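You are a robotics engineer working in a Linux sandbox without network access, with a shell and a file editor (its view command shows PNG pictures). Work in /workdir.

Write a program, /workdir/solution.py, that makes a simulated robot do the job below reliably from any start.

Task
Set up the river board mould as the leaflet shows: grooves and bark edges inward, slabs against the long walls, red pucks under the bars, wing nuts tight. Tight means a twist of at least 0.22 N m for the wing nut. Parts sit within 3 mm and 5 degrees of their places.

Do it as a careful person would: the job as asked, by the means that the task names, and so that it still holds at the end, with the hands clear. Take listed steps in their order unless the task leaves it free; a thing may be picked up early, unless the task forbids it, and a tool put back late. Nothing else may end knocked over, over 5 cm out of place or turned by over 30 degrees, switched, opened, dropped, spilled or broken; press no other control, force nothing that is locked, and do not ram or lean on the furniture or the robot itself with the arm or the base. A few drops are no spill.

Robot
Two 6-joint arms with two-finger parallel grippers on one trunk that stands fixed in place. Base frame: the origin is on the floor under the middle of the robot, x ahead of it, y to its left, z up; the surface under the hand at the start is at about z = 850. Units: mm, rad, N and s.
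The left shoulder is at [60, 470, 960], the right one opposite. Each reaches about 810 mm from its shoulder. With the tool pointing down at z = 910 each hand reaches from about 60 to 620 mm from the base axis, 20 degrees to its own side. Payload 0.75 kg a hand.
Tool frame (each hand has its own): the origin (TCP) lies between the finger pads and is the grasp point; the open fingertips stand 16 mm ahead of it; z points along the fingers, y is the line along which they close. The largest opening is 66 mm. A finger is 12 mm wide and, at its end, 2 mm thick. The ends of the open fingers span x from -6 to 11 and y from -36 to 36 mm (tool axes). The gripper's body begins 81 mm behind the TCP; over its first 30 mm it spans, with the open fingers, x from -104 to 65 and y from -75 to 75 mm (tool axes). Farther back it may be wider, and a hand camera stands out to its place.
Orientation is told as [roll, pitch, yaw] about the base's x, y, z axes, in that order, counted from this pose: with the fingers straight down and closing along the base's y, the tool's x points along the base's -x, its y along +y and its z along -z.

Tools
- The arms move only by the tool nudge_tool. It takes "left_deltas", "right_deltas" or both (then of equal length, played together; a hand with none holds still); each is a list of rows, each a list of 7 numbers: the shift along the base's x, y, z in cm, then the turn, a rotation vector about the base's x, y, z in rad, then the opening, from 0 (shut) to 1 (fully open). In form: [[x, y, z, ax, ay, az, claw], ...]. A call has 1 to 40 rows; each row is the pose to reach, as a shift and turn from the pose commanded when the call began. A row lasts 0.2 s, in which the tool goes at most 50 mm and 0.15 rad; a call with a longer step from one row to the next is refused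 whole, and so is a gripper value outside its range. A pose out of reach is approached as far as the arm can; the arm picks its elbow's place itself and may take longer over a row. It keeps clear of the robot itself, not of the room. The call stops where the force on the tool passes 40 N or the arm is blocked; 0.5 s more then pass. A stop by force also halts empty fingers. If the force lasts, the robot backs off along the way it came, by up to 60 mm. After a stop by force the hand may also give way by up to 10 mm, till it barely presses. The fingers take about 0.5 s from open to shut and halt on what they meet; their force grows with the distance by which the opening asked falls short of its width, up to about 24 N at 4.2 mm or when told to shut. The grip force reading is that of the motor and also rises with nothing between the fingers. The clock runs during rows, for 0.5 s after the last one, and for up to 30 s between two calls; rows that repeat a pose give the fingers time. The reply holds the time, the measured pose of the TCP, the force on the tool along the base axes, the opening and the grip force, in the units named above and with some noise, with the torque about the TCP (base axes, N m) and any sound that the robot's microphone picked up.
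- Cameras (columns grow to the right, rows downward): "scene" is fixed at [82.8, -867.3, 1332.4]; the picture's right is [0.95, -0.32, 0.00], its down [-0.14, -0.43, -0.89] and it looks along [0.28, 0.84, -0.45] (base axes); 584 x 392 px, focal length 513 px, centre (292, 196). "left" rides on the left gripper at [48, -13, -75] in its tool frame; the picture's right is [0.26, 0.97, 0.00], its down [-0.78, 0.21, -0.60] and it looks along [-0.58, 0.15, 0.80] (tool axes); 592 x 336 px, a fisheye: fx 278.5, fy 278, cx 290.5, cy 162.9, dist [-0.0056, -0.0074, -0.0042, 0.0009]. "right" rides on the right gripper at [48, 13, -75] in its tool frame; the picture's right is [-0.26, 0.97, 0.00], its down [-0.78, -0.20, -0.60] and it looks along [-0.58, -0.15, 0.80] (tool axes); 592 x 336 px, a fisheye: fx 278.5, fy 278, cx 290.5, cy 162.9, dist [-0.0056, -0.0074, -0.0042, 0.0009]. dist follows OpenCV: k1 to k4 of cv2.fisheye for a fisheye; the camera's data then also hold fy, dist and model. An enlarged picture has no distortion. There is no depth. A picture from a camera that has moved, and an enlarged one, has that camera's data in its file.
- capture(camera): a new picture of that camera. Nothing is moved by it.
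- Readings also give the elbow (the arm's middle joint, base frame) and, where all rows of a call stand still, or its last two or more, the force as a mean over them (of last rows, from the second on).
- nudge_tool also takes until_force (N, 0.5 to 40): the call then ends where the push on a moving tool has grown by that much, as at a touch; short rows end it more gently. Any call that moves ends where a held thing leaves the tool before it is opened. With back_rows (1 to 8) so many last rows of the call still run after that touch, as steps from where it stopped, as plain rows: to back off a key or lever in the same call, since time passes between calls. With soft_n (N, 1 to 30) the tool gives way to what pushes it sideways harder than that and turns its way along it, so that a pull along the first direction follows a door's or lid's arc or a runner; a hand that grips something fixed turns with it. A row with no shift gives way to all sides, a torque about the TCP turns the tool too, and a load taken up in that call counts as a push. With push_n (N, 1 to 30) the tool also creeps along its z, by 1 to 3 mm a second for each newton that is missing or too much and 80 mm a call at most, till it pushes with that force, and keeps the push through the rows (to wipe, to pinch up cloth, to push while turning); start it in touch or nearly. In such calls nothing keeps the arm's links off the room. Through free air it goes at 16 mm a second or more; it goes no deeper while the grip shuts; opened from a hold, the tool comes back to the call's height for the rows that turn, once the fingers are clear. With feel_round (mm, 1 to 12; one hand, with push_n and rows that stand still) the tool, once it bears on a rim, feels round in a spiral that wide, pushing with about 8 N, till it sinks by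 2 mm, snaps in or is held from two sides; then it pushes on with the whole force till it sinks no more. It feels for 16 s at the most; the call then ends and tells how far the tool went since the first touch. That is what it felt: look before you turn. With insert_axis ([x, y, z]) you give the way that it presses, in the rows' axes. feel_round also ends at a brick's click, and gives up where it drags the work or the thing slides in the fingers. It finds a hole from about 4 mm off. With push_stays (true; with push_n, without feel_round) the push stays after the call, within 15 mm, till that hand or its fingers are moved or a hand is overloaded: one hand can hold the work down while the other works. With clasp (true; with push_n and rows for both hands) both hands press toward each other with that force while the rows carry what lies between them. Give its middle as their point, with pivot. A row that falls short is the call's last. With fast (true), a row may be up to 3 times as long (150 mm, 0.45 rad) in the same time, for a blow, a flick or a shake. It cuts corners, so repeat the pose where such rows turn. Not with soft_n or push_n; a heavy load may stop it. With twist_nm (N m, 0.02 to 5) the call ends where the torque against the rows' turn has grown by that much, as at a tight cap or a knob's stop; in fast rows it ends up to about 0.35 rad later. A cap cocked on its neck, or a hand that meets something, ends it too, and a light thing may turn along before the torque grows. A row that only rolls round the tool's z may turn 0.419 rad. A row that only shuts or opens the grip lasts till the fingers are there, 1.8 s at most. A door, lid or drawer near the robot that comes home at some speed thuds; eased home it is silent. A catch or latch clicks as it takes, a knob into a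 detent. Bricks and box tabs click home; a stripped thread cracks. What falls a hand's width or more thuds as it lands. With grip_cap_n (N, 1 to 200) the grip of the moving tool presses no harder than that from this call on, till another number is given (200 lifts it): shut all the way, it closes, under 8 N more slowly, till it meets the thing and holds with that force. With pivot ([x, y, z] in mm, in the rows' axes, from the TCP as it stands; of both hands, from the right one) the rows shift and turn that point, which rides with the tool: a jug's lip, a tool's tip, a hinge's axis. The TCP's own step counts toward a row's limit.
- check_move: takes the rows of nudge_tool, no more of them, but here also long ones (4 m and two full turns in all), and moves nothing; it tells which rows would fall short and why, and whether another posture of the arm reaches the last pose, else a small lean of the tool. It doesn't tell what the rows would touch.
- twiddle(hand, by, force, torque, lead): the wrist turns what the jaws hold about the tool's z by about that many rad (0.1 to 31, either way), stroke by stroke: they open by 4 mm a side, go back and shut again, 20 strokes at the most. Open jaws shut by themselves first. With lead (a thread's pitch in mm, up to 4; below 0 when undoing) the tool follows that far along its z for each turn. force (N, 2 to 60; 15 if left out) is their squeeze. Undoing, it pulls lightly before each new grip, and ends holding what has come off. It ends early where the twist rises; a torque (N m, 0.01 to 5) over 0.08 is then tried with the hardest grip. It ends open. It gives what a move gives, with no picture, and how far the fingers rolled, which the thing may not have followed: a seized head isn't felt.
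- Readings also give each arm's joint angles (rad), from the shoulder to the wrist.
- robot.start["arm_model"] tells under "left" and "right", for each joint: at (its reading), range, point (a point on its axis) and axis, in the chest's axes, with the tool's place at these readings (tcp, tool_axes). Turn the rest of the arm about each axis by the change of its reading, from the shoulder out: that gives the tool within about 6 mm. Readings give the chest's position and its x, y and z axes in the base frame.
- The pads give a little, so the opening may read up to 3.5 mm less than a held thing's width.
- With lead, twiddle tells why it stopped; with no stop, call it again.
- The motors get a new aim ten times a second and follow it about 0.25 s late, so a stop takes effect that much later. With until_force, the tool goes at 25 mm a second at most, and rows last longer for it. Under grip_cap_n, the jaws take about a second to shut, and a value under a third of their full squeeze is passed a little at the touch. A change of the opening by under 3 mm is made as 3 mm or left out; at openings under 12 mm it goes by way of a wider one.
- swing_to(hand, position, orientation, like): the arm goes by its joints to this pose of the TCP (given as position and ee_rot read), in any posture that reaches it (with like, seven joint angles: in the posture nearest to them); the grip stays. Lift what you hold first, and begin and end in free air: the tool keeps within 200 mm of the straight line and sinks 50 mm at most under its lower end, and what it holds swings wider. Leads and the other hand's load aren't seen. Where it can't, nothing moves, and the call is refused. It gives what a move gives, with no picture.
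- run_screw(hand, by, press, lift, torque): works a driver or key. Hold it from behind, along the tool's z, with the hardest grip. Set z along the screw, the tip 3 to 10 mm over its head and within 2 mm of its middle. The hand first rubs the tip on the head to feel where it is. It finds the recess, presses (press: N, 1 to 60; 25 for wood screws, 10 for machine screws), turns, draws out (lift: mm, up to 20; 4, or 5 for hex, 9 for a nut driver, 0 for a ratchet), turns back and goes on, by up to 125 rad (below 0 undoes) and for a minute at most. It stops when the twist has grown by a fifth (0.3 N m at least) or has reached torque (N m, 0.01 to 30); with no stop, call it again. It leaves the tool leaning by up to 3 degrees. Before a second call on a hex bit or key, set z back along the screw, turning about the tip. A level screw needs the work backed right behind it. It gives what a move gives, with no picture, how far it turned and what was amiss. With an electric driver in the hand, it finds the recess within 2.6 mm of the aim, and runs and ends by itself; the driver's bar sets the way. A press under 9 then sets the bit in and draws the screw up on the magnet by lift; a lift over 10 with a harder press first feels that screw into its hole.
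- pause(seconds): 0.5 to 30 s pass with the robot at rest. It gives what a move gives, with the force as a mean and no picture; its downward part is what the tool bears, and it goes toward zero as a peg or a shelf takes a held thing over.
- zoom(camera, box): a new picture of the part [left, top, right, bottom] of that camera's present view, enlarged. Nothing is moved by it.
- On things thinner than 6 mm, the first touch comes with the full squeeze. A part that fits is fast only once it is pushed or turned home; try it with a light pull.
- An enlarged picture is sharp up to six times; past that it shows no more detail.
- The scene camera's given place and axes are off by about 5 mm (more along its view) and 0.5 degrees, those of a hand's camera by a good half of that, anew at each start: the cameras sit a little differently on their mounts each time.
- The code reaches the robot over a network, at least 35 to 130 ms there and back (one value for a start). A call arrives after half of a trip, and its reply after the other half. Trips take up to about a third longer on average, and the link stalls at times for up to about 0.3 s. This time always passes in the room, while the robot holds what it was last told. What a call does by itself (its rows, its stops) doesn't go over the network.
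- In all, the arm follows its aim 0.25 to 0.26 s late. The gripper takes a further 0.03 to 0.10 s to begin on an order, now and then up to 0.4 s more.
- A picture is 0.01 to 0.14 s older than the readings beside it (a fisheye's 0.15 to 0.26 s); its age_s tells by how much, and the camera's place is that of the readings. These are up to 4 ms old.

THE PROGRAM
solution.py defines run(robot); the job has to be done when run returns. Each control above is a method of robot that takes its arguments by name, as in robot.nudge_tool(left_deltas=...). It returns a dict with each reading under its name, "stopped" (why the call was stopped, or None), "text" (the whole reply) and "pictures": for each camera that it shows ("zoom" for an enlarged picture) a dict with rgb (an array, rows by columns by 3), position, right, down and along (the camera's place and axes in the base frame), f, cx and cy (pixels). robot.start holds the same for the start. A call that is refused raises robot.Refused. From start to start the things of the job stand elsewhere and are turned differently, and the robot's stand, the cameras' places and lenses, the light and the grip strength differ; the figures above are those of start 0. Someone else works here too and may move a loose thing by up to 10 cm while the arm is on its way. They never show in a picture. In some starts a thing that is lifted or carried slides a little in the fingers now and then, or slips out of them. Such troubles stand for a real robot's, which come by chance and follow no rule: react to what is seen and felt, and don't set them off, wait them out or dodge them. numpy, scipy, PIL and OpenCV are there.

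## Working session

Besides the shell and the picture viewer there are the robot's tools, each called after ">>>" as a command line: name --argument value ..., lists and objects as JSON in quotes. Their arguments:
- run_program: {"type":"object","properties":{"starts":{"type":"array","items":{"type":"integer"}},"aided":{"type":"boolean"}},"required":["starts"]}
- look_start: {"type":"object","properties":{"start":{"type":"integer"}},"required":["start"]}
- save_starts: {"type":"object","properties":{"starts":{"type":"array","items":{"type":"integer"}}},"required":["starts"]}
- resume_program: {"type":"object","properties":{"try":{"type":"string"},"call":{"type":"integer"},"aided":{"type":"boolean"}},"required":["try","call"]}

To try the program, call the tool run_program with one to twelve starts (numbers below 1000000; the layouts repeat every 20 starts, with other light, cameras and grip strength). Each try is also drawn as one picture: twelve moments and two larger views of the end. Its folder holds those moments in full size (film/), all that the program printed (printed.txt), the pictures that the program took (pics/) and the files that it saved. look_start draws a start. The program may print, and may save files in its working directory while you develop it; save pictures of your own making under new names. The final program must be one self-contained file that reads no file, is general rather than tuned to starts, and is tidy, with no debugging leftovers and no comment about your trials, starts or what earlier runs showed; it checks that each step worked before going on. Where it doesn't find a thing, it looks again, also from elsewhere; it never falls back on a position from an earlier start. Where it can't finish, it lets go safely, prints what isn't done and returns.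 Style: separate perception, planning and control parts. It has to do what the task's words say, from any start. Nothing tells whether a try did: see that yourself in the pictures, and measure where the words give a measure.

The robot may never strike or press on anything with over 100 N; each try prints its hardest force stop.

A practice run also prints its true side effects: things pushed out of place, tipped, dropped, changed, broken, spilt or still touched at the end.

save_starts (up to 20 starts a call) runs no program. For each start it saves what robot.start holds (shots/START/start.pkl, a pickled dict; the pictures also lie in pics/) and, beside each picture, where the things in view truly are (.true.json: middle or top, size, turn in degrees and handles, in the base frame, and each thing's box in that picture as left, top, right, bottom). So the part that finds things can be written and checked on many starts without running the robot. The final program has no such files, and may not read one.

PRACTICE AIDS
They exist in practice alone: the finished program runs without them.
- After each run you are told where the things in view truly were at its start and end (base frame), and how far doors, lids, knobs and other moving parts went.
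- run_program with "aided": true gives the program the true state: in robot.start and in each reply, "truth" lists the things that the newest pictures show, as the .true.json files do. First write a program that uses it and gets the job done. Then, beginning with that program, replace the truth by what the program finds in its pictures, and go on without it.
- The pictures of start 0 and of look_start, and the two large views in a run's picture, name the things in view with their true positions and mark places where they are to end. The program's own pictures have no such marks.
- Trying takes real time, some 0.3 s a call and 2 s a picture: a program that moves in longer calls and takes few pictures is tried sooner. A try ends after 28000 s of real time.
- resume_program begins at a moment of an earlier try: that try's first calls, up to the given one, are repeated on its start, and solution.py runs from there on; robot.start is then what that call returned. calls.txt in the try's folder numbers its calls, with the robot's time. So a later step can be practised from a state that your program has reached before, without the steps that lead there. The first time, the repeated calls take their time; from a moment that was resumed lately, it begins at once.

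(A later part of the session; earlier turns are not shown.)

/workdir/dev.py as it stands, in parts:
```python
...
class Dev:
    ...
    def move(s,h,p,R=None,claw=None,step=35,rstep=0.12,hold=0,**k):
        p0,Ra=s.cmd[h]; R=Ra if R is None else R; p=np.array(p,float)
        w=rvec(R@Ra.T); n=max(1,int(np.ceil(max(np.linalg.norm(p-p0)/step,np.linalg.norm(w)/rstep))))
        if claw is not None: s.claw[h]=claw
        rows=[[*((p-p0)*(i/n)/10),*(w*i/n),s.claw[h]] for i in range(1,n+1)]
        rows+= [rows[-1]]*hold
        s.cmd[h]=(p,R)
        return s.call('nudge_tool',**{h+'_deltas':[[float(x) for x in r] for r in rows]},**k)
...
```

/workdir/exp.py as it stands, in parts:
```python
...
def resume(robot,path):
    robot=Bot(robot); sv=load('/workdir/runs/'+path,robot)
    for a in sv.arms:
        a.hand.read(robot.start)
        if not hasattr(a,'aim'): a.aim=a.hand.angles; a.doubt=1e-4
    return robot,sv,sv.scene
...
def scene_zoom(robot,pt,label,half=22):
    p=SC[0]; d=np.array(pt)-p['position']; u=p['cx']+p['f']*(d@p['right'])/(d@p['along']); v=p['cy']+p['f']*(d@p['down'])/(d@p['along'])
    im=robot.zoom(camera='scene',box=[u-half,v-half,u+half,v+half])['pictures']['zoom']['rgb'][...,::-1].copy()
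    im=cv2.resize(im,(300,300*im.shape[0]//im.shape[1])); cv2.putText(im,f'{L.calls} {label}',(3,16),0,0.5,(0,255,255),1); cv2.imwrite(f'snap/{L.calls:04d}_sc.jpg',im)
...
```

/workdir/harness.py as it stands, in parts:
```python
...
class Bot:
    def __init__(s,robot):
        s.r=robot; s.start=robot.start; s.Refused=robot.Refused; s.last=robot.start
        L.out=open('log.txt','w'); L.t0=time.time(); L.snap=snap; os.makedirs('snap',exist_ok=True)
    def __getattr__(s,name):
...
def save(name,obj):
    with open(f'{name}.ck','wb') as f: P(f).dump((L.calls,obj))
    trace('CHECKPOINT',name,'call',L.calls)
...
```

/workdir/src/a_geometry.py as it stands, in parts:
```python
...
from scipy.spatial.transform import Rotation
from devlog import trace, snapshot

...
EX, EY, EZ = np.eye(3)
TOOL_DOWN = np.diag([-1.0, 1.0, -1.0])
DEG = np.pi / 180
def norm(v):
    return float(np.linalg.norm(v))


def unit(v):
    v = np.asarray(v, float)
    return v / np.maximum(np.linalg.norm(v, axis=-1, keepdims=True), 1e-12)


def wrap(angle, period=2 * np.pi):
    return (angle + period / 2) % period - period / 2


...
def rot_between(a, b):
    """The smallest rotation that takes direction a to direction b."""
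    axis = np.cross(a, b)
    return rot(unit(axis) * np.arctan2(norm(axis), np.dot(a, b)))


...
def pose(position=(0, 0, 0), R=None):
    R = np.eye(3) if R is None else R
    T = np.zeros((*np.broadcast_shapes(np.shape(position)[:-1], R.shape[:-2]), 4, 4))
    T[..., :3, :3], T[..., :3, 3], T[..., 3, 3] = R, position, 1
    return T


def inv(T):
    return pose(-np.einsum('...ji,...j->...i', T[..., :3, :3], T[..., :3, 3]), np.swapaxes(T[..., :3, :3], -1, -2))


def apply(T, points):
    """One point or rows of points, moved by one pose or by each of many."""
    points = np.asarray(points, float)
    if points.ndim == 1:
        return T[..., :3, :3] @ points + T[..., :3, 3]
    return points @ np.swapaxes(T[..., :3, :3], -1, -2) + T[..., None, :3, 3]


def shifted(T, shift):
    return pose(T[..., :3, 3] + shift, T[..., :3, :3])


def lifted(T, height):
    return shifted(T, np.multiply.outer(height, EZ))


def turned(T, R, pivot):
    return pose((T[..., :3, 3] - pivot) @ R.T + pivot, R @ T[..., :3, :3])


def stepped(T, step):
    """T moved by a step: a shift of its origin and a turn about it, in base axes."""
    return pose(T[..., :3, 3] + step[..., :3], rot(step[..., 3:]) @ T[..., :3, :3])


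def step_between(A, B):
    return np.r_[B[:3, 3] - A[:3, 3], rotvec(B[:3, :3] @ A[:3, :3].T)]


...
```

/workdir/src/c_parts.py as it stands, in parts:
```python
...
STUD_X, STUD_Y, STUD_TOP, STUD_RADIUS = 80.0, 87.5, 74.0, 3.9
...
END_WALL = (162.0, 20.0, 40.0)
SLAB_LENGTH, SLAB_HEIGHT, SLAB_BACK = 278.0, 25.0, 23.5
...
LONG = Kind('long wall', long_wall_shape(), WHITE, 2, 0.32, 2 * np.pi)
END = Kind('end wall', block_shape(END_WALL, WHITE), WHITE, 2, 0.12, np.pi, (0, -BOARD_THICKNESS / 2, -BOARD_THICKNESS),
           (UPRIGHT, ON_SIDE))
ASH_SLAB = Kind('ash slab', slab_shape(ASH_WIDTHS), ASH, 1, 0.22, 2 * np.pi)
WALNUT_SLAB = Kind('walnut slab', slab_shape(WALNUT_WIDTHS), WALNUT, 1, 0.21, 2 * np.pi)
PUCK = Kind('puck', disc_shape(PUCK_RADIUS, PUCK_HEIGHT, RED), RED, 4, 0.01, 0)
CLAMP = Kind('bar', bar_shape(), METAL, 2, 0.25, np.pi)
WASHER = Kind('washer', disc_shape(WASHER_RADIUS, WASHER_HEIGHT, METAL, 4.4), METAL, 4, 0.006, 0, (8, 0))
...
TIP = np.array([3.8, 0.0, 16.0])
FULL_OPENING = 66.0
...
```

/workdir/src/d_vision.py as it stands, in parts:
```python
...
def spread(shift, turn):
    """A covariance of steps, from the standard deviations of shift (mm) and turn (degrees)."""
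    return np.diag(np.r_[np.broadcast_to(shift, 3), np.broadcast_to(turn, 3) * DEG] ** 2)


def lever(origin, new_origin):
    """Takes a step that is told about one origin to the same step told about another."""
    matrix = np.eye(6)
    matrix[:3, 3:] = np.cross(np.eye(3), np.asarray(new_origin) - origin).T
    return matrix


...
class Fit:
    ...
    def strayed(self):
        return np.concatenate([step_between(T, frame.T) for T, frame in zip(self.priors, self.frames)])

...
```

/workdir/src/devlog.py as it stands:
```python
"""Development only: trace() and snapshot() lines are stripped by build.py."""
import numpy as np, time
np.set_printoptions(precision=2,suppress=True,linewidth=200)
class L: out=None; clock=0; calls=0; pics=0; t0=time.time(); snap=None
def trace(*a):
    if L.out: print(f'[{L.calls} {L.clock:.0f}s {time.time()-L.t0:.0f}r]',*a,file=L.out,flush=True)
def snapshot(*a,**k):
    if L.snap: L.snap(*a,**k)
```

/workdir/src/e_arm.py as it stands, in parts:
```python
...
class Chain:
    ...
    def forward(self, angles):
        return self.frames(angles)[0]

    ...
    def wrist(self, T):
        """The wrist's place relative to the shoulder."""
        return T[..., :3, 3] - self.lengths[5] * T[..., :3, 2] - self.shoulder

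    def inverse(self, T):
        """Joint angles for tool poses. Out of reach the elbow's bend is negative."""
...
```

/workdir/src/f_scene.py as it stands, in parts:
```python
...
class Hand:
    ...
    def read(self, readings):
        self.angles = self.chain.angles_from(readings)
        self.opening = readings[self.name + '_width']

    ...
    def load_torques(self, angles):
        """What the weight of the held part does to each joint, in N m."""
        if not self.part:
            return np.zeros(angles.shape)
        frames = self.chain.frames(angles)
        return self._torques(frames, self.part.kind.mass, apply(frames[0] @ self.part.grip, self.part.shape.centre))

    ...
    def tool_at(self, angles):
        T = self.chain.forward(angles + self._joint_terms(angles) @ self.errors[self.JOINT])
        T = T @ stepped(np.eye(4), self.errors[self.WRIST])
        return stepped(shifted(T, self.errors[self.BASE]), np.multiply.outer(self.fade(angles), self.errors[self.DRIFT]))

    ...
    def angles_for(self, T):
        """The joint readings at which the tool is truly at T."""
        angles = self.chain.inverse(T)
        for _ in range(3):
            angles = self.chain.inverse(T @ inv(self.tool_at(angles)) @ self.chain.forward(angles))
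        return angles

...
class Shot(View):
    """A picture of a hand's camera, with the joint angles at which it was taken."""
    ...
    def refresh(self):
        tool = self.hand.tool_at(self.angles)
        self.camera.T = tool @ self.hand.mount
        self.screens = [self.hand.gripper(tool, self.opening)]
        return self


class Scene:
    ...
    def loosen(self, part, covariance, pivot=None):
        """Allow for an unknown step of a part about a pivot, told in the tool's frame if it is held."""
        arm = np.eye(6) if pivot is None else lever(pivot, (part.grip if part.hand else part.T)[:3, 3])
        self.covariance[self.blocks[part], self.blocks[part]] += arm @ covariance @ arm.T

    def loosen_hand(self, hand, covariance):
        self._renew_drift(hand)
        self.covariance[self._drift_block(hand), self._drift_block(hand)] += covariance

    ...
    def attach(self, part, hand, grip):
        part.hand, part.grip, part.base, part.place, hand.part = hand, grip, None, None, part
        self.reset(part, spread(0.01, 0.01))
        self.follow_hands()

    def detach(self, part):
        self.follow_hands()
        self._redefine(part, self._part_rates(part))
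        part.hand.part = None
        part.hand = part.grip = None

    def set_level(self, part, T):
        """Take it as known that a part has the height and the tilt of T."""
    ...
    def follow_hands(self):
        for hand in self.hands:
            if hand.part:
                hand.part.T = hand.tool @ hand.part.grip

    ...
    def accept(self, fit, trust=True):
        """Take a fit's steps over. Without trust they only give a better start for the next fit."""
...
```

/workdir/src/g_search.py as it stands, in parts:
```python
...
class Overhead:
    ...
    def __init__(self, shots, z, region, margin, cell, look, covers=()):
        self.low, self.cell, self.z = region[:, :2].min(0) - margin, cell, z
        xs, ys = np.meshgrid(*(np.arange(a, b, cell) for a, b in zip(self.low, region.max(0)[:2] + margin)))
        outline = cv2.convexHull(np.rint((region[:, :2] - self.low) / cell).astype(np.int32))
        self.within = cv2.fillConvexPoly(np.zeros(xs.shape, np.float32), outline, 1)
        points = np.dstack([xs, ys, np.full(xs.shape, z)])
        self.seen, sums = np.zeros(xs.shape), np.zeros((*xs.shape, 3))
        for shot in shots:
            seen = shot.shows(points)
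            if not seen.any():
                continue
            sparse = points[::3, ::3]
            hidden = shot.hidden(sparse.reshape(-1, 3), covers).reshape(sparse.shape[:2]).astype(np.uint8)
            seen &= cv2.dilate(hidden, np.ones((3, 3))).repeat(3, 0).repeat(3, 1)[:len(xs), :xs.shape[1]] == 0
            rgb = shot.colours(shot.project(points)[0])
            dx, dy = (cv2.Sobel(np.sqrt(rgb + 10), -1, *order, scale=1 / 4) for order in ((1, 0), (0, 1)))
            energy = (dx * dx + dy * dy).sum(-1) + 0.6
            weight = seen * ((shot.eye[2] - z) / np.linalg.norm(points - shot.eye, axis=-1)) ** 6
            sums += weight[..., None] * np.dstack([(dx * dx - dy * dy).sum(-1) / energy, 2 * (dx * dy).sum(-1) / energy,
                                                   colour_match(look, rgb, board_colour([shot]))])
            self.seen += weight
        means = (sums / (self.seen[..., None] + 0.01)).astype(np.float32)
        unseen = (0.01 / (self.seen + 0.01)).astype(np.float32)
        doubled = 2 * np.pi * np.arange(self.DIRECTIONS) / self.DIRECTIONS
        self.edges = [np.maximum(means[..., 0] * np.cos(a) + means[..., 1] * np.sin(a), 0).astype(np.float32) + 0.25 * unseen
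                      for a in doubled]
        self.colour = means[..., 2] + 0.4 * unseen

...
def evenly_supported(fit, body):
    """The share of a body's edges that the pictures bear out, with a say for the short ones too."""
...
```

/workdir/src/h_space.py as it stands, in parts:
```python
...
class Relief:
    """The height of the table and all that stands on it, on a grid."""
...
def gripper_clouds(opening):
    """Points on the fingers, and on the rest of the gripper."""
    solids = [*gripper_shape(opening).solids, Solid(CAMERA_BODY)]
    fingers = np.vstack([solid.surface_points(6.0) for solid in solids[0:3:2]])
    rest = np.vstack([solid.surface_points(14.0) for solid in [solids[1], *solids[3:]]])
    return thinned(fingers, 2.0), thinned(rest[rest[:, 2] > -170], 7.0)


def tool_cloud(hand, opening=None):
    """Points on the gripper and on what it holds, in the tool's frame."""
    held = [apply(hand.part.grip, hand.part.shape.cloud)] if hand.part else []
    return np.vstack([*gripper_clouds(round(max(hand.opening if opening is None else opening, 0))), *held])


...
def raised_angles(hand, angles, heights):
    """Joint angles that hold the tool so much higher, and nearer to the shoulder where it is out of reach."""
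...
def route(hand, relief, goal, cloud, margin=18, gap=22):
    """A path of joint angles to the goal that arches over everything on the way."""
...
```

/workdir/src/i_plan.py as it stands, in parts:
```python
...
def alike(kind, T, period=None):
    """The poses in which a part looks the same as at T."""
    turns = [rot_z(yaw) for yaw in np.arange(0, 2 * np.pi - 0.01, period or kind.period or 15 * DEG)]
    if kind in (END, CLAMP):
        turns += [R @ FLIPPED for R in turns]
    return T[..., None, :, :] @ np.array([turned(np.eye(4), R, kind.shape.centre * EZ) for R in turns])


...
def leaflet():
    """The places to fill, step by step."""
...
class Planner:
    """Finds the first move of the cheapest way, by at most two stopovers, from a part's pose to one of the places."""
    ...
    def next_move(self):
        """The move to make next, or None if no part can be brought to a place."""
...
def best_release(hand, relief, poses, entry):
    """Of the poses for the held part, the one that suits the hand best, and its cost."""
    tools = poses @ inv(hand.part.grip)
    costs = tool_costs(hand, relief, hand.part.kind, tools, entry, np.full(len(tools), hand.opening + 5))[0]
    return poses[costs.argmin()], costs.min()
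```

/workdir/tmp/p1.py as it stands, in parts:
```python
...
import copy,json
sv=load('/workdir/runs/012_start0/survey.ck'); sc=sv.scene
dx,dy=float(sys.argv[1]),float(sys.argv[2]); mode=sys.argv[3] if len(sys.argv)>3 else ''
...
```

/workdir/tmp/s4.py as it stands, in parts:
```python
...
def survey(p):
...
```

```bash
cd /workdir; cat > src/j_motion.py <<'EOF'
from i_plan import *
# ======================================================================================
# Control 1: moving one arm and taking its pictures
# ======================================================================================

DEAD_BAND = np.array([3.0, 17.0, 4.0, 3.0, 6.0, 3.0]) * 1e-3
SLACK = np.array([0.6, 1.0, 1.0, 1.5, 1.5, 2.0]) * 1e-3
STIFFNESS = np.array([80.0, 80.0, 80.0, 10.0, 10.0, 10.0])
MOST_ROWS = 40


def paced(chain, path, speed):
    """Rows of joint angles along a path, easing in and out. Speed is the share of a row's limit."""
    poses = chain.forward(path)
    turns = Rotation.from_matrix(poses[1:, :3, :3] @ np.swapaxes(poses[:-1, :3, :3], 1, 2)).magnitude()
    lengths = np.maximum(np.linalg.norm(np.diff(poses[:, :3, 3], axis=0), axis=1) / 50, turns / 0.15)
    travelled = np.r_[0, np.cumsum(lengths + 1e-6)]
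    for count in itertools.count(1):
        pace = np.minimum(np.minimum(np.arange(count), np.arange(count)[::-1]) + 1, 3)
        if pace.max() / pace.sum() * travelled[-1] <= speed:
            stations = np.cumsum(pace) / pace.sum() * travelled[-1]
            return np.array([np.interp(stations, travelled, column) for column in path.T]).T


class Arm:
    """The joints rest anywhere within a dead band round their command, so the command leads
    each joint by the band on the side that it is to move to. It also makes up for a load that it bears."""

    def __init__(self, robot, scene, hand):
        self.robot, self.scene, self.hand, self.chain = robot, scene, hand, hand.chain
        self.command, self.bias, self.side = hand.angles.copy(), np.zeros(6), np.zeros(6)
        self.aim, self.doubt, self.claw, self.bearing = hand.angles, 0.01 ** 2, 1.0, False
        self.reply, self.parked = robot.start, False

    def take(self, reply):
        self.reply = reply
        for hand in self.scene.hands:
            hand.read(reply)
        self.scene.follow_hands()
        return reply['stopped']

    def send(self, commands, **options):
        """Play commanded joint angles as rows. Returns why the robot stopped, or None."""
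        self.parked = False
        for first in range(0, len(commands), MOST_ROWS):
            rows, origin = commands[first:first + MOST_ROWS], self.chain.forward(self.command)
            deltas = [[*(step_between(origin, T) * np.repeat([0.1, 1], 3)).tolist(), float(self.claw)]
                      for T in self.chain.forward(np.array(rows))]
            if self.take(self.robot.nudge_tool(**{self.hand.name + '_deltas': deltas}, **options)):
                self.command, self.aim = self.hand.angles + self.bias, self.hand.angles
                return self.reply['stopped']
            self.command = rows[-1]
            record(self)
        return None

    def follow(self, rows, free=True, hold=1, **options):
        """Lead the joints through rows of wanted angles. A free move teaches the arm its bias and
        ends in the middle of the dead band, where nothing creeps. Other moves go on from the last aim."""
        rows = np.array(rows)
        turning = start = self.hand.angles if free else self.aim
        offsets, leads = self.bias - self.hand.load_torques(rows) / STIFFNESS * self.bearing, []
        for row in rows:
            moving = np.abs(row - turning) > SLACK
            self.side, turning = np.where(moving, np.sign(row - turning), self.side), np.where(moving, row, turning)
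            leads.append(DEAD_BAND * self.side)
        commands = list(rows + offsets + leads)
        if self.send(commands + commands[-1:] * hold + [commands[-1] - 0.8 * leads[-1]] * free, **options):
            return self.reply['stopped']
        self.aim = rows[-1]
        if free:
            self.doubt += (0.012 * norm(rows[-1] - start)) ** 2 + 0.001 ** 2
            gain = self.doubt / (self.doubt + 0.003 ** 2)
            learned = gain * (rows[-1] - self.hand.angles)
            self.bias, self.doubt = self.bias + learned, self.doubt * (1 - gain)
            self.aim, self.side = rows[-1] - learned + 0.2 * leads[-1], np.zeros(6)
        return None

    def glide(self, path, speed=0.7, **options):
        """Go along a path of joint angles."""
        path = [self.hand.angles if options.get('free', True) else self.aim, *path]
        dense = np.vstack([np.linspace(a, b, int(norm(b - a) / 0.05) + 2)[:-1] for a, b in zip(path, path[1:])] + path[-1:])
        return self.follow(paced(self.chain, dense, speed), **options)

    def line(self, T, speed=0.2, **options):
        """Take the tool straight to T."""
        start = self.hand.tool if options.get('free', True) else self.hand.tool_at(self.aim)
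        step = step_between(start, T)
        shares = np.linspace(0, 1, int(norm(step * np.repeat([1, 150], 3)) / 15) + 2)[1:, None]
        return self.glide(self.reachable(stepped(start, shares * step)), speed, **options)

    def reachable(self, T):
        """Joint angles for tool poses, kept within the joints' ranges."""
        return np.clip(self.hand.angles + wrap(self.hand.angles_for(T) - self.hand.angles), *self.chain.limits)

    def rise(self, height, speed=0.2, **options):
        return self.glide(raised_angles(self.hand, np.tile(self.hand.angles, (4, 1)), np.linspace(0, height, 5)[1:]), speed, **options)

    def misses(self, T, points):
        """How far points of the tool are from where they would be with the tool at T."""
        return apply(T, points) - apply(self.hand.tool, points)

    def home_in(self, T, tolerance, points=TIP[None], height=1.5, tries=6):
        """Correct until points of the tool are over their places at the pose T. Returns how far off they stay."""
        for attempt in range(tries + 1):
            misses, turn = self.misses(T, points), norm(step_between(self.hand.tool, T)[3:])
            trace('      home', attempt, misses.ravel(), round(turn / DEG, 1))
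            off, slack = np.linalg.norm(misses[:, :2], axis=1).max(), 1 + attempt / tries / 2
            if attempt == tries or (off < tolerance * slack and np.abs(misses[:, 2]).max() < height * slack and turn < 1.2 * DEG * slack):
                return off
            self.follow([self.reachable(T)])

    def set_opening(self, opening, **options):
        self.claw = np.clip(opening / FULL_OPENING, 0, 1)
        return self.send([self.command] * 2, **options)

    def shoot_wide(self):
        return Shot(self.hand, self.robot.zoom(camera=self.hand.name, box=[100, 0, 492, 220])['pictures']['zoom'])

    def shoot(self, points, least=130):
        """An enlarged picture that shows these points, at least so many pixels to each side."""
        lens, local = self.hand.lens, apply(inv(self.hand.tool @ self.hand.mount), np.atleast_2d(points))
        off_axis = np.arctan2(np.linalg.norm(local[:, :2], axis=1), local[:, 2])
        size = np.array(lens['rgb'].shape[1::-1])
        pixels = np.clip(unit(local[:, :2]) * off_axis[:, None] * lens['f'] + [lens['cx'], lens['cy']],
                         [size[0] * 0.15, 0], [size[0] * 0.85, size[1]])
        middle = (pixels.min(0) + pixels.max(0)) / 2
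        half = np.maximum(np.ptp(pixels, axis=0) / 2 + 10, least)
        box = np.r_[np.maximum(middle - half, 0), np.minimum(middle + half, size)]
        reply = self.robot.zoom(camera=self.hand.name, box=box.tolist())
        return Shot(self.hand, reply['pictures']['zoom'])

    @property
    def parking(self):
        return self.chain.inverse(pose(self.chain.shoulder * [1, 1.02, 1] + [200, 0, 140], TOOL_DOWN))

    def park(self):
        self.glide([self.parking])
        self.parked = True
EOF
python3 - <<'EOF'
def sub(path,a,b):
    s=open(path).read(); assert s.count(a)==1,(path,a,s.count(a)); open(path,'w').write(s.replace(a,b))
sub('/workdir/src/a_geometry.py','from devlog import trace, snapshot','from devlog import trace, snapshot, record, checkpoint')
open('/workdir/src/devlog.py','a').write('''def record(arm):
    if L.rec: L.rec(arm)
def checkpoint(*a):
    if L.ck: L.ck(*a)
L.rec=None; L.ck=None
''')
sub('/workdir/harness.py',"L.snap=snap;","L.snap=snap; L.rec=rec; L.ck=save;")
open('/workdir/harness.py','a').write('''def rec(a):
    n=a.hand.name; r=a.reply
    with open('rec.txt','a') as f: print(L.calls,L.clock,int(n=='right'),*np.r_[a.command,a.hand.angles,a.bias,r[n+'_force'],r[n+'_moment'],a.hand.load_torques(a.hand.angles)*a.bearing].round(5),file=f)
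''')
EOF
cat > src/l_work.py <<'EOF'
from k_survey import *
# ======================================================================================
# Control 3: looking, travelling, picking up and putting down
# ======================================================================================


class Setback(Exception):
    """A step didn't work, and has to be planned anew."""


def key_points(kind):
    """The points of a part's foot that have to meet their place, and how closely."""
    reach, tolerance = {LONG: (STUD_X, 0.8), END: (END_WALL[0] / 2, 0.6), CLAMP: (STUD_Y, 1.0), ASH_SLAB: (SLAB_LENGTH / 2, 0.8),
                        WALNUT_SLAB: (SLAB_LENGTH / 2, 0.8), PUCK: (0, 1.2)}.get(kind, (0, 0.8))
    return np.array([[-reach, 0, 0], [reach, 0, 0]]), tolerance


def squared_up(grip, point, closing):
    """A part's pose in the tool's frame once the pads have turned it square and centred it."""
    closing, point = grip[:3, :3] @ closing, apply(grip, point)
    return shifted(turned(grip, rot_between(closing, EY * np.sign(closing[1])), point), -EY * point[1])


class Worker:
    def __init__(self, scene, arms, plate):
        self.scene, self.arms, self.plate = scene, {arm.hand: arm for arm in arms}, plate

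    def relief(self):
        return Relief(self.plate.T, [part for part in self.scene.parts if not part.hand])

    def observe(self, arm, points, least=130):
        """Take a picture and learn from it. Returns how well it bears out each part that it should show."""
        shot, supports = arm.shoot(points, least), {}
        for looser in (None, spread(1.5, 0.4)):
            if looser is not None:
                self.scene.loosen_hand(arm.hand, looser)
            fit = self.scene.fit(shot, fingers=shot.opening > 5, wide=True)
            supports = {part: evenly_supported(fit, twin) for part, twin in fit.twins.items() if fit.support(twin)[1] >= 12}
            astray = [part for part, support in supports.items() if support < 0.25]
            if astray:
                fit = self.scene.fit(shot, [part for part in fit.twins if part not in astray], shot.opening > 5, True)
            trace('   observe', arm.hand.name, np.round(fit.support(), 2), fit.strayed()[:6] * [1, 1, 1, 57, 57, 57], [f'{p.name} {s:.2f}' for p, s in supports.items()])
            if fit.support()[0] > 0.45:
                self.scene.accept(fit)
                break
        snapshot(shot.refresh(), self.scene.parts + shot.screens, 'see')
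        return supports

    def travel(self, arm, goal, opening=None):
        """Go over everything to the joint angles goal, once the other arm is out of the way."""
        relief = self.relief()
        for other in self.arms.values():
            if other is not arm and not other.parked:
                other.glide(route(other.hand, relief, other.parking, tool_cloud(other.hand)))
                other.parked = True
        arm.claw = arm.claw if opening is None else opening / FULL_OPENING
        arm.glide(route(arm.hand, relief, goal, tool_cloud(arm.hand, opening)), 0.55 if arm.hand.part else 0.75, hold=2)

    def hover_height(self, arm, tool, opening, gap):
        return max(self.relief().rise(apply(tool, tool_cloud(arm.hand, opening)), 9), 0) + gap

    def pick(self, move):
        arm, hand, part = self.arms[move.hand], move.hand, move.part
        height = self.hover_height(arm, part.T @ move.grasp, move.opening, 22)
        self.travel(arm, raised_angles(hand, hand.angles_for(part.T @ move.grasp), height), move.opening)
        self.scene.loosen(part, spread([0.7, 0.7, 0], [0, 0, 30 / part.shape.radius]))
        if self.observe(arm, apply(part.T, part.shape.corners)).get(part, 0) < 0.4:
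            raise Setback('not seen')
        tool = part.T @ move.grasp
        arm.home_in(hand.tool_at(raised_angles(hand, hand.angles_for(tool), height)), 2.5, height=6, tries=4)
        arm.line(tool)
        if arm.misses(tool, TIP)[2] < -8:
            arm.rise(height)
            raise Setback('blocked')
        arm.home_in(tool, 1.2 if part.shape.radius < 50 else 2.0, height=1.5 if part.shape.radius < 50 else 2.5, tries=4)
        if part.kind is WASHER and self.relief().rise(apply(tool, gripper_clouds(round(move.opening))[0]), 0) > -1:
            arm.line(lifted(hand.tool, -3), free=False)
        skew = np.arcsin(min(norm(np.cross(part.T[:3, :3] @ move.closing, hand.tool[:3, 1])), 1)) / DEG
        arm.set_opening(0)
        trace('   shut', hand.opening, move.width, 'skew', round(skew, 1))
        if abs(hand.opening - move.width + 0.5) > 3.5:
            arm.set_opening(move.opening)
            arm.rise(height)
            raise Setback('missed')
        self.scene.attach(part, hand, squared_up(inv(hand.tool) @ part.T, move.point, move.closing))
        self.scene.loosen(part, spread([1 + skew / 15, 0.4, 1 + skew / 6], [0.4 if part.shape.radius > 50 else 1.5, 1 + skew / 10, 0.4]), TIP)
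        arm.bearing = True
        arm.rise(height)

    def look_at_load(self, arm, slip=1.0):
        """See how the held part sits, which may have slid in the fingers, and where it is to go."""
        part = arm.hand.part
        self.scene.loosen(part, spread(np.array([1.2, 0.03, 1.2]) * slip, np.array([0.1, 1.5, 0.1]) * slip), TIP)
        before = part.grip
        support = self.observe(arm, apply(part.T, part.shape.corners), 150).get(part, 0)
        trace('   in hand', lever(before[:3, 3], TIP) @ step_between(before, part.grip) * [1, 1, 1, 57, 57, 57], 'sd', np.sqrt(np.diag(self.scene.covariance)[self.scene.blocks[part]]) * [1, 1, 1, 57, 57, 57])
        return support

    def put(self, move):
        arm, hand, part, place = self.arms[move.hand], move.hand, move.part, move.place
        entry = place.entry if place else 0
        poses = place.poses(self.plate.T) if place else alike(part.kind, move.stopover)
        T, cost = best_release(hand, self.relief(), poses, entry + 5)
        local = inv(self.plate.T) @ T

        def tool(height):
            return lifted(self.plate.T @ local, height) @ inv(part.grip)

        def keys():
            return apply(part.grip, key_points(part.kind)[0])

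        height = self.hover_height(arm, tool(0), None, 15)
        self.travel(arm, raised_angles(hand, hand.angles_for(tool(0)), height))
        self.look_at_load(arm)
        if entry > 15:
            for attempt in range(6):
                arm.line(tool(entry + 4))
                self.look_at_load(arm, 0.2)
                arm.home_in(tool(entry + 3), key_points(part.kind)[1], keys(), tries=8)
                arm.follow([arm.aim + [0, 10 / norm(hand.chain.wrist(hand.tool)[:2]), 0, 0, 0, 0]], free=False, hold=2)
                trace('   dipped', arm.misses(tool(entry), keys()).ravel())
                self.look_at_load(arm, 0.5)
                trace('   dipped', arm.misses(tool(entry), keys()).ravel())
                if arm.misses(tool(entry), keys())[:, 2].min() > 2.5:
                    break
            else:
                raise Setback('no way in')
        else:
            arm.line(tool(5))
            arm.home_in(tool(4), key_points(part.kind)[1] if place else 2.5, keys(), height=2)
        arm.line(tool(0), 0.12, free=False)
        trace('   lowered', arm.misses(tool(0), keys()).ravel(), arm.reply[hand.name + '_force'])
        arm.bearing = False
        arm.line(tool(-2), 0.12, free=False)
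        trace('   set', arm.misses(tool(0), keys()).ravel(), arm.reply[hand.name + '_force'])
        arm.set_opening(hand.opening + 7)
        self.scene.detach(part)
        self.scene.loosen(part, spread(1.0, [0.5, 0.5, 60 / part.shape.radius]))
        self.scene.loosen(self.plate, spread([0.7, 0.7, 0], [0, 0, 0.2]))
        arm.rise(self.hover_height(arm, hand.tool, None, 30))
        support = self.observe(arm, apply(part.T, part.shape.corners), 150).get(part, 0)
        trace('   placed', support, step_between(local, inv(self.plate.T) @ part.T) * [1, 1, 1, 57, 57, 57])
        self.scene.set_level(part, self.plate.T @ local)
        if place:
            self.scene.fix(part, self.plate, place)
EOF
cat > solution.py <<'EOF'
import sys; sys.path.insert(0,'/workdir')
from exp import *
from l_work import *
def run(robot):
    robot,sv,sc=resume(robot,'012_start0/survey.ck')
    for a in sv.arms: a.bearing=False; a.parked=True
    for p in sc.parts: p.base=None
    w=Worker(sc,sv.arms,sv.plate); steps=leaflet()
    for k in range(2):
      for i in range(4):
        places=[q for q in steps[k] if not any(p.place is q for p in sc.parts)]
        if not places: break
        m=Planner(sc,sv.plate,places[0].kind,places).next_move()
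        trace('=== move',m.part.name,m.hand.name,'place' if m.place else 'stop',m.cost,m.point)
        w.pick(m); save(f'm{k}{i}a',(w,steps,m)); w.put(m); save(f'm{k}{i}b',(w,steps))
EOF
```

```text
(no output)
```

>>> resume_program --try "012_start0" --call 41

```text
start 0: the program crashed; ended at 139 s after 37 calls; force stops 0; side effects: rm wall1 is still touched; picture: runs/021_start0/film.png
truly, at the start (base frame, mm): long mould wall middle [527.0, 10.0, 882.0], turned -96.0 degrees; end wall middle [379.0, 487.0, 882.0], turned -62.0 degrees; clamp bar middle [390.0, -199.0, 870.0], turned -96.0 degrees; long mould wall middle [586.0, 4.0, 882.0], turned 84.0 degrees; end wall middle [566.0, 546.0, 876.0], turned -59.0 degrees; clamp bar middle [384.0, -259.0, 870.0], turned -96.0 degrees; walnut slab middle [455.0, 250.0, 874.0], turned 174.0 degrees; ash slab middle [465.0, 341.0, 874.0], turned 174.0 degrees; pressure puck middle [283.0, -309.0, 869.0], turned -96.0 degrees; wide washer middle [278.0, -361.0, 871.0], turned -96.0 degrees; pressure puck middle [353.0, -316.0, 869.0], turned -96.0 degrees; wide washer middle [347.0, -368.0, 871.0], turned -96.0 degrees; pressure puck middle [433.0, -328.0, 869.0], turned 84.0 degrees; wide washer middle [417.0, -375.0, 871.0], turned -96.0 degrees; pressure puck middle [546.0, -366.0, 869.0], turned -24.0 degrees; wide washer middle [487.0, -383.0, 871.0], turned -96.0 degrees
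truly, at the end (base frame, mm): long mould wall middle [289.0, 36.0, 899.0], turned -96.0 degrees; end wall middle [379.0, 487.0, 882.0], turned -62.0 degrees; clamp bar middle [390.0, -199.0, 870.0], turned -96.0 degrees; long mould wall middle [588.0, 4.0, 884.0], turned 86.0 degrees; end wall middle [566.0, 546.0, 876.0], turned -59.0 degrees; clamp bar middle [384.0, -259.0, 870.0], turned -96.0 degrees; walnut slab middle [455.0, 250.0, 874.0], turned 174.0 degrees; ash slab middle [465.0, 341.0, 874.0], turned 174.0 degrees; pressure puck middle [283.0, -309.0, 869.0], turned -96.0 degrees; wide washer middle [278.0, -361.0, 871.0], turned -96.0 degrees; pressure puck middle [353.0, -316.0, 869.0], turned -96.0 degrees; wide washer middle [347.0, -368.0, 871.0], turned -96.0 degrees; pressure puck middle [433.0, -328.0, 869.0], turned 84.0 degrees; wide washer middle [417.0, -375.0, 871.0], turned -96.0 degrees; pressure puck middle [546.0, -366.0, 869.0], turned -24.0 degrees; wide washer middle [487.0, -383.0, 871.0], turned -96.0 degrees
Traceback (most recent call last):
  File "solution.py", line 15, in run
    w.pick(m); save(f'm{k}{i}a',(w,steps,m)); w.put(m); save(f'm{k}{i}b',(w,steps))
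    ~~~~~~^^^
  File "/workdir/src/l_work.py", line 88, in pick
    arm.rise(height)
    ~~~~~~~~^^^^^^^^
  File "/workdir/src/j_motion.py", line 96, in rise
    return self.glide(raised_angles(self.hand, np.tile(self.hand.angles, (4, 1)), np.linspace(0, height, 5)[1:]), speed, **options)
           ~~~~~~~~~~^^^^^^^^^^^^^^^^^^^^^^^^^^^^^^^^^^^^^^^^^^^^^^^^^^^^^^^^^^^^^^^^^^^^^^^^^^^^^^^^^^^^^^^^^^^^^^^^^^^^^^^^^^^^^^
  File "/workdir/src/j_motion.py", line 82, in glide
    return self.follow(paced(self.chain, dense, speed), **options)
           ~~~~~~~~~~~^^^^^^^^^^^^^^^^^^^^^^^^^^^^^^^^^^^^^^^^^^^^
  File "/workdir/src/j_motion.py", line 67, in follow
    if self.send(commands + commands[-1:] * hold + [commands[-1] - 0.8 * leads[-1]] * free, **options):
       ~~~~~~~~~^^^^^^^^^^^^^^^^^^^^^^^^^^^^^^^^^^^^^^^^^^^^^^^^^^^^^^^^^^^^^^^^^^^^^^^^^^^^^^^^^^^^^^
  File "/workdir/src/j_motion.py", line 49, in send
    if self.take(self.robot.nudge_tool(**{self.hand.name + '_deltas': deltas}, **options)):
                 ~~~~~~~~~~~~~~~~~~~~~^^^^^^^^^^^^^^^^^^^^^^^^^^^^^^^^^^^^^^^^^^^^^^^^^^^
  File "/workdir/harness.py", line 14, in call
    r=f(**k); L.calls+=1; L.clock=r.get('clock',L.clock); s.last=r
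Refused: row 1 steps farther than a row can; nothing moved
```

```bash
cd /workdir/runs/021_start0; cat log.txt | cut -c1-200
```

```text
[41 0s 1r] === move long wall left place 2.8119798629068757 [15. -0. 28.]
[43 86s 5r]    observe left [  0.78 289.  ] [ 0.06 -0.16  0.83  0.01 -0.07 -0.03] ['plate 0.14', 'long wall 0.83', 'long wall 0.37']
[43 86s 5r]       home 0 [11.61  3.07 18.42] 2.9
[44 88s 6r]       home 1 [-0.36 -1.09  2.33] 0.3
[45 89s 7r]       home 0 [ 0.74 -0.88  0.44] 0.1
[46 90s 8r]    shut 25.5 25.0 skew 16.0
[47 92s 11r] CHECKPOINT m00a call 47
[49 96s 15r]    observe left [  0.73 210.  ] [-0.05  0.25  0.15  0.09 -0.04  0.  ] ['long wall 0.78']
[49 96s 15r]    in hand [ 1.02 -0.25 -1.04 -0.39  1.74  0.65] sd [0.72 0.29 0.31 0.36 0.47 0.19]
[51 98s 18r]    observe left [  0.72 208.  ] [ 0.02 -0.1  -0.19 -0.01  0.01 -0.01] ['long wall 0.79']
[51 98s 18r]    in hand [ 0.07  0.    0.03 -0.01  0.    0.02] sd [0.54 0.28 0.26 0.36 0.36 0.17]
[51 98s 18r]       home 0 [-1.65  0.78 -2.8  -2.21  0.83 -3.63] 0.5
[52 100s 20r]       home 1 [ 0.33 -0.77 -0.22  1.13 -0.86  0.04] 0.3
[53 101s 20r]       home 2 [ 0.12 -0.17 -0.76  0.43 -0.2  -1.36] 0.3
[54 102s 22r]    dipped [ 0.98 -1.36  0.12  0.95 -1.36  0.35]
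[55 102s 23r]    observe left [  0.73 208.  ] [ 0.01 -0.03  0.04 -0.01 -0.   -0.  ] ['long wall 0.92']
[55 102s 23r]    in hand [ 0.07  0.02  0.08  0.03 -0.29 -0.04] sd [0.6  0.28 0.29 0.36 0.37 0.17]
[55 102s 23r]    dipped [ 0.9  -1.57 -0.38  0.64 -1.54  0.87]
[57 104s 26r]    observe left [  0.7 210. ] [ 0.01 -0.03  0.04 -0.01 -0.   -0.  ] ['long wall 0.86']
[57 104s 26r]    in hand [ 0.12  0.02  0.08  0.04 -0.27 -0.03] sd [0.54 0.28 0.26 0.36 0.36 0.17]
[57 104s 26r]       home 0 [ 0.42 -1.58 -2.28  0.29 -1.57 -1.92] 0.1
[58 105s 27r]       home 1 [-0.89  0.23 -2.03 -0.69  0.21 -3.17] 0.6
[59 106s 29r]       home 2 [ 0.71 -1.37 -2.08  0.76 -1.38 -2.42] 0.2
[60 108s 30r]       home 3 [-0.41 -0.12 -1.29 -1.02 -0.05 -1.91] 0.3
[61 109s 31r]       home 4 [ 0.99 -0.68 -1.1   1.67 -0.76 -0.85] 0.3
[62 110s 32r]       home 5 [-1.55  0.14 -1.23 -1.61  0.14 -2.3 ] 0.5
[63 111s 33r]       home 6 [-0.01 -0.71 -1.8  -0.1  -0.7  -1.64] 0.1
[64 112s 34r]    dipped [ 0.36 -0.38  6.88  0.75 -0.45 10.1 ]
[65 112s 35r]    observe left [  0.71 209.  ] [ 0.01 -0.02  0.06 -0.01 -0.   -0.  ] ['long wall 0.90']
[65 112s 35r]    in hand [ 0.22  0.01  0.16  0.04 -0.18 -0.04] sd [0.59 0.28 0.28 0.36 0.38 0.18]
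[65 112s 35r]    dipped [-0.18 -0.4   6.42 -0.03 -0.46 10.31]
[66 116s 41r]    lowered [ 0.13 -0.88 -2.76 -0.32 -0.83 -2.49] [0.1, -2.8, 0.5]
[67 117s 43r]    set [ 0.18 -0.7   0.04  0.14 -0.7   0.3 ] [3.1, -7.5, 15.6]
[70 121s 48r]    observe left [  0.47 322.  ] [ 0.01 -0.19 -0.27  0.07  0.01 -0.01] ['plate 0.72', 'long wall 0.27']
[70 121s 48r]    placed 0.26801230251718205 [ -7.5   -3.35 -11.77  -0.01   1.73  -0.42]
[70 121s 48r] CHECKPOINT m00b call 70
[70 121s 48r] === move long wall right place 4.555427856884167 [-30.  -0.  28.]
[73 132s 55r]    observe right [  0.94 205.  ] [ 0.36  0.18 -0.77 -0.05  0.06  0.08] ['long wall 0.73']
[73 132s 55r]       home 0 [11.61 -3.05 20.08] 3.0
[74 134s 57r]       home 1 [-2.14  2.   -1.85] 0.1
[75 135s 58r]       home 2 [-2.63  0.22  0.19] 0.5
[76 137s 59r]       home 0 [ 0.95 -1.45 -1.44] 0.1
[77 138s 62r]    shut 25.1 25.0 skew 16.0
```

```bash
cd /workdir; ls; wc -l src/*; cat solution.py; cat exp.py; cat harness.py
```

```text
__pycache__
ba.py
dev.py
exp.py
harness.py
mont.py
pics
runs
shots
solution.py
src
start0
tmp
viz.py
      0 src/__pycache__
    104 src/a_geometry.py
    179 src/b_shapes.py
    157 src/c_parts.py
    277 src/d_vision.py
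     13 src/devlog.py
    100 src/e_arm.py
    241 src/f_scene.py
    244 src/g_search.py
    112 src/h_space.py
    255 src/i_plan.py
    138 src/j_motion.py
     62 src/k_survey.py
    145 src/l_work.py
   2027 total
import sys; sys.path.insert(0,'/workdir')
from exp import *
from l_work import *
def run(robot):
    robot,sv,sc=resume(robot,'012_start0/survey.ck')
    for a in sv.arms: a.bearing=False; a.parked=True
    for p in sc.parts: p.base=None
    w=Worker(sc,sv.arms,sv.plate); steps=leaflet()
    for k in range(2):
      for i in range(4):
        places=[q for q in steps[k] if not any(p.place is q for p in sc.parts)]
        if not places: break
        m=Planner(sc,sv.plate,places[0].kind,places).next_move()
        trace('=== move',m.part.name,m.hand.name,'place' if m.place else 'stop',m.cost,m.point)
        w.pick(m); save(f'm{k}{i}a',(w,steps,m)); w.put(m); save(f'm{k}{i}b',(w,steps))
from harness import *
from k_survey import *
def grasp(point,closing,approach):
    z=unit(approach); y=unit(np.array(closing)-z*np.dot(closing,z)); R=np.c_[np.cross(y,z),y,z]
    return pose(np.array(point)-R@TIP,R)
def look(a,points,label,least=120,parts=None):
    s=a.shoot(points,least); f=learn(a.scene,s,parts,fingers=True,least=0.3); s.refresh(); snapshot(s,a.scene.parts+s.screens,label); return s
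def state(a,label=''):
    r=a.reply; n=a.hand.name; trace(label,'tip',apply(a.hand.tool,TIP),'w',r[n+'_width'],'ff',r[n+'_finger_force'],'F',r[n+'_force'],'M',r[n+'_moment'],'lead',(a.command-a.hand.angles-a.bias)*1e3)
def pp(p): return f'{p.name} {p.at} yaw {heading(p.T[:3,0])/DEG:.1f} z {p.T[:3,2]/DEG}'
def hover(a,T,h=60,op=None):
    if op: a.claw=op/66
    up=shifted(a.hand.tool,[0,0,max(0,1010-a.hand.tool[2,3])]); path=[a.hand.angles_for(up)] if a.chain.room(a.hand.angles_for(up))>0 else []
    a.glide(path+[a.hand.angles_for(shifted(T,[0,0,h+30])),a.hand.angles_for(shifted(T,[0,0,h]))],hold=2)
def resume(robot,path):
    robot=Bot(robot); sv=load('/workdir/runs/'+path,robot)
    for a in sv.arms:
        a.hand.read(robot.start)
        if not hasattr(a,'aim'): a.aim=a.hand.angles; a.doubt=1e-4
    return robot,sv,sv.scene
def dip(a,mm,label=''):
    tip=apply(a.hand.tool,TIP); r=norm((tip-a.chain.shoulder)[:2]); a.follow([a.aim+[0,mm/r,0,0,0,0]],free=False); state(a,label+f' dip {mm}')
def scene_zoom(robot,pt,label,half=22):
    p=SC[0]; d=np.array(pt)-p['position']; u=p['cx']+p['f']*(d@p['right'])/(d@p['along']); v=p['cy']+p['f']*(d@p['down'])/(d@p['along'])
    im=robot.zoom(camera='scene',box=[u-half,v-half,u+half,v+half])['pictures']['zoom']['rgb'][...,::-1].copy()
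    im=cv2.resize(im,(300,300*im.shape[0]//im.shape[1])); cv2.putText(im,f'{L.calls} {label}',(3,16),0,0.5,(0,255,255),1); cv2.imwrite(f'snap/{L.calls:04d}_sc.jpg',im)
SC=[pickle.load(open('/workdir/shots/0/start.pkl','rb'))['pictures']['scene']]
"""Development harness: logging, call counting, checkpoints."""
import sys,os,time,pickle,copyreg,io,glob
sys.path[:0]=['/workdir','/workdir/src']
import devlog; from devlog import L,trace
import c_parts, numpy as np, cv2
KINDS={k.name:k for k in vars(c_parts).values() if isinstance(k,c_parts.Kind)}
class Bot:
    def __init__(s,robot):
        s.r=robot; s.start=robot.start; s.Refused=robot.Refused; s.last=robot.start
        L.out=open('log.txt','w'); L.t0=time.time(); L.snap=snap; L.rec=rec; L.ck=save; os.makedirs('snap',exist_ok=True)
    def __getattr__(s,name):
        f=getattr(s.r,name)
        def call(**k):
            r=f(**k); L.calls+=1; L.clock=r.get('clock',L.clock); s.last=r
            if name=='zoom': L.pics+=1
            if r.get('stopped'): trace('STOPPED',name,r['stopped'])
            t=r.get('text','')
            for w in ('sound','heard','thud','click','crack'):
                if w in t: trace('SOUND',[l for l in t.split('\n') if w in l][0][:200]); break
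            return r
        return call
class P(pickle.Pickler):
    def persistent_id(s,o):
        if isinstance(o,Bot): return 'bot'
        if isinstance(o,c_parts.Kind) and o.name in KINDS: return 'kind:'+o.name
        for k in KINDS.values():
            if o is k.shape: return 'shape:'+k.name
    def reducer_override(s,o):
        if isinstance(o,np.ndarray) and o.ndim==3 and o.shape[0]>300 and o.dtype==np.float32:
            return (unpack,(cv2.imencode('.png',np.clip(o*256,0,65535).astype(np.uint16))[1].tobytes(),))
        return NotImplemented
def unpack(b): return cv2.imdecode(np.frombuffer(b,np.uint8),-1).astype(np.float32)/256
def save(name,obj):
    with open(f'{name}.ck','wb') as f: P(f).dump((L.calls,obj))
    trace('CHECKPOINT',name,'call',L.calls)
def load(path,bot=None):
    class U(pickle.Unpickler):
        def persistent_load(s,p):
            if p=='bot': return bot
            a,b=p.split(':'); return KINDS[b] if a=='kind' else KINDS[b].shape
    L.calls,obj=U(open(path,'rb')).load(); return obj
def snap(shot,bodies,label='',others=()):
    from viz import draw
    im=draw(shot,list(bodies),list(others),label=f'{L.calls} {label}')
    cv2.imwrite(f'snap/{L.calls:04d}_{label.replace(" ","_")}.jpg',im,[cv2.IMWRITE_JPEG_QUALITY,90])
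def rec(a):
    n=a.hand.name; r=a.reply
    with open('rec.txt','a') as f: print(L.calls,L.clock,int(n=='right'),*np.r_[a.command,a.hand.angles,a.bias,r[n+'_force'],r[n+'_moment'],a.hand.load_torques(a.hand.angles)*a.bearing].round(5),file=f)wc: src/__pycache__: Is a directory
```

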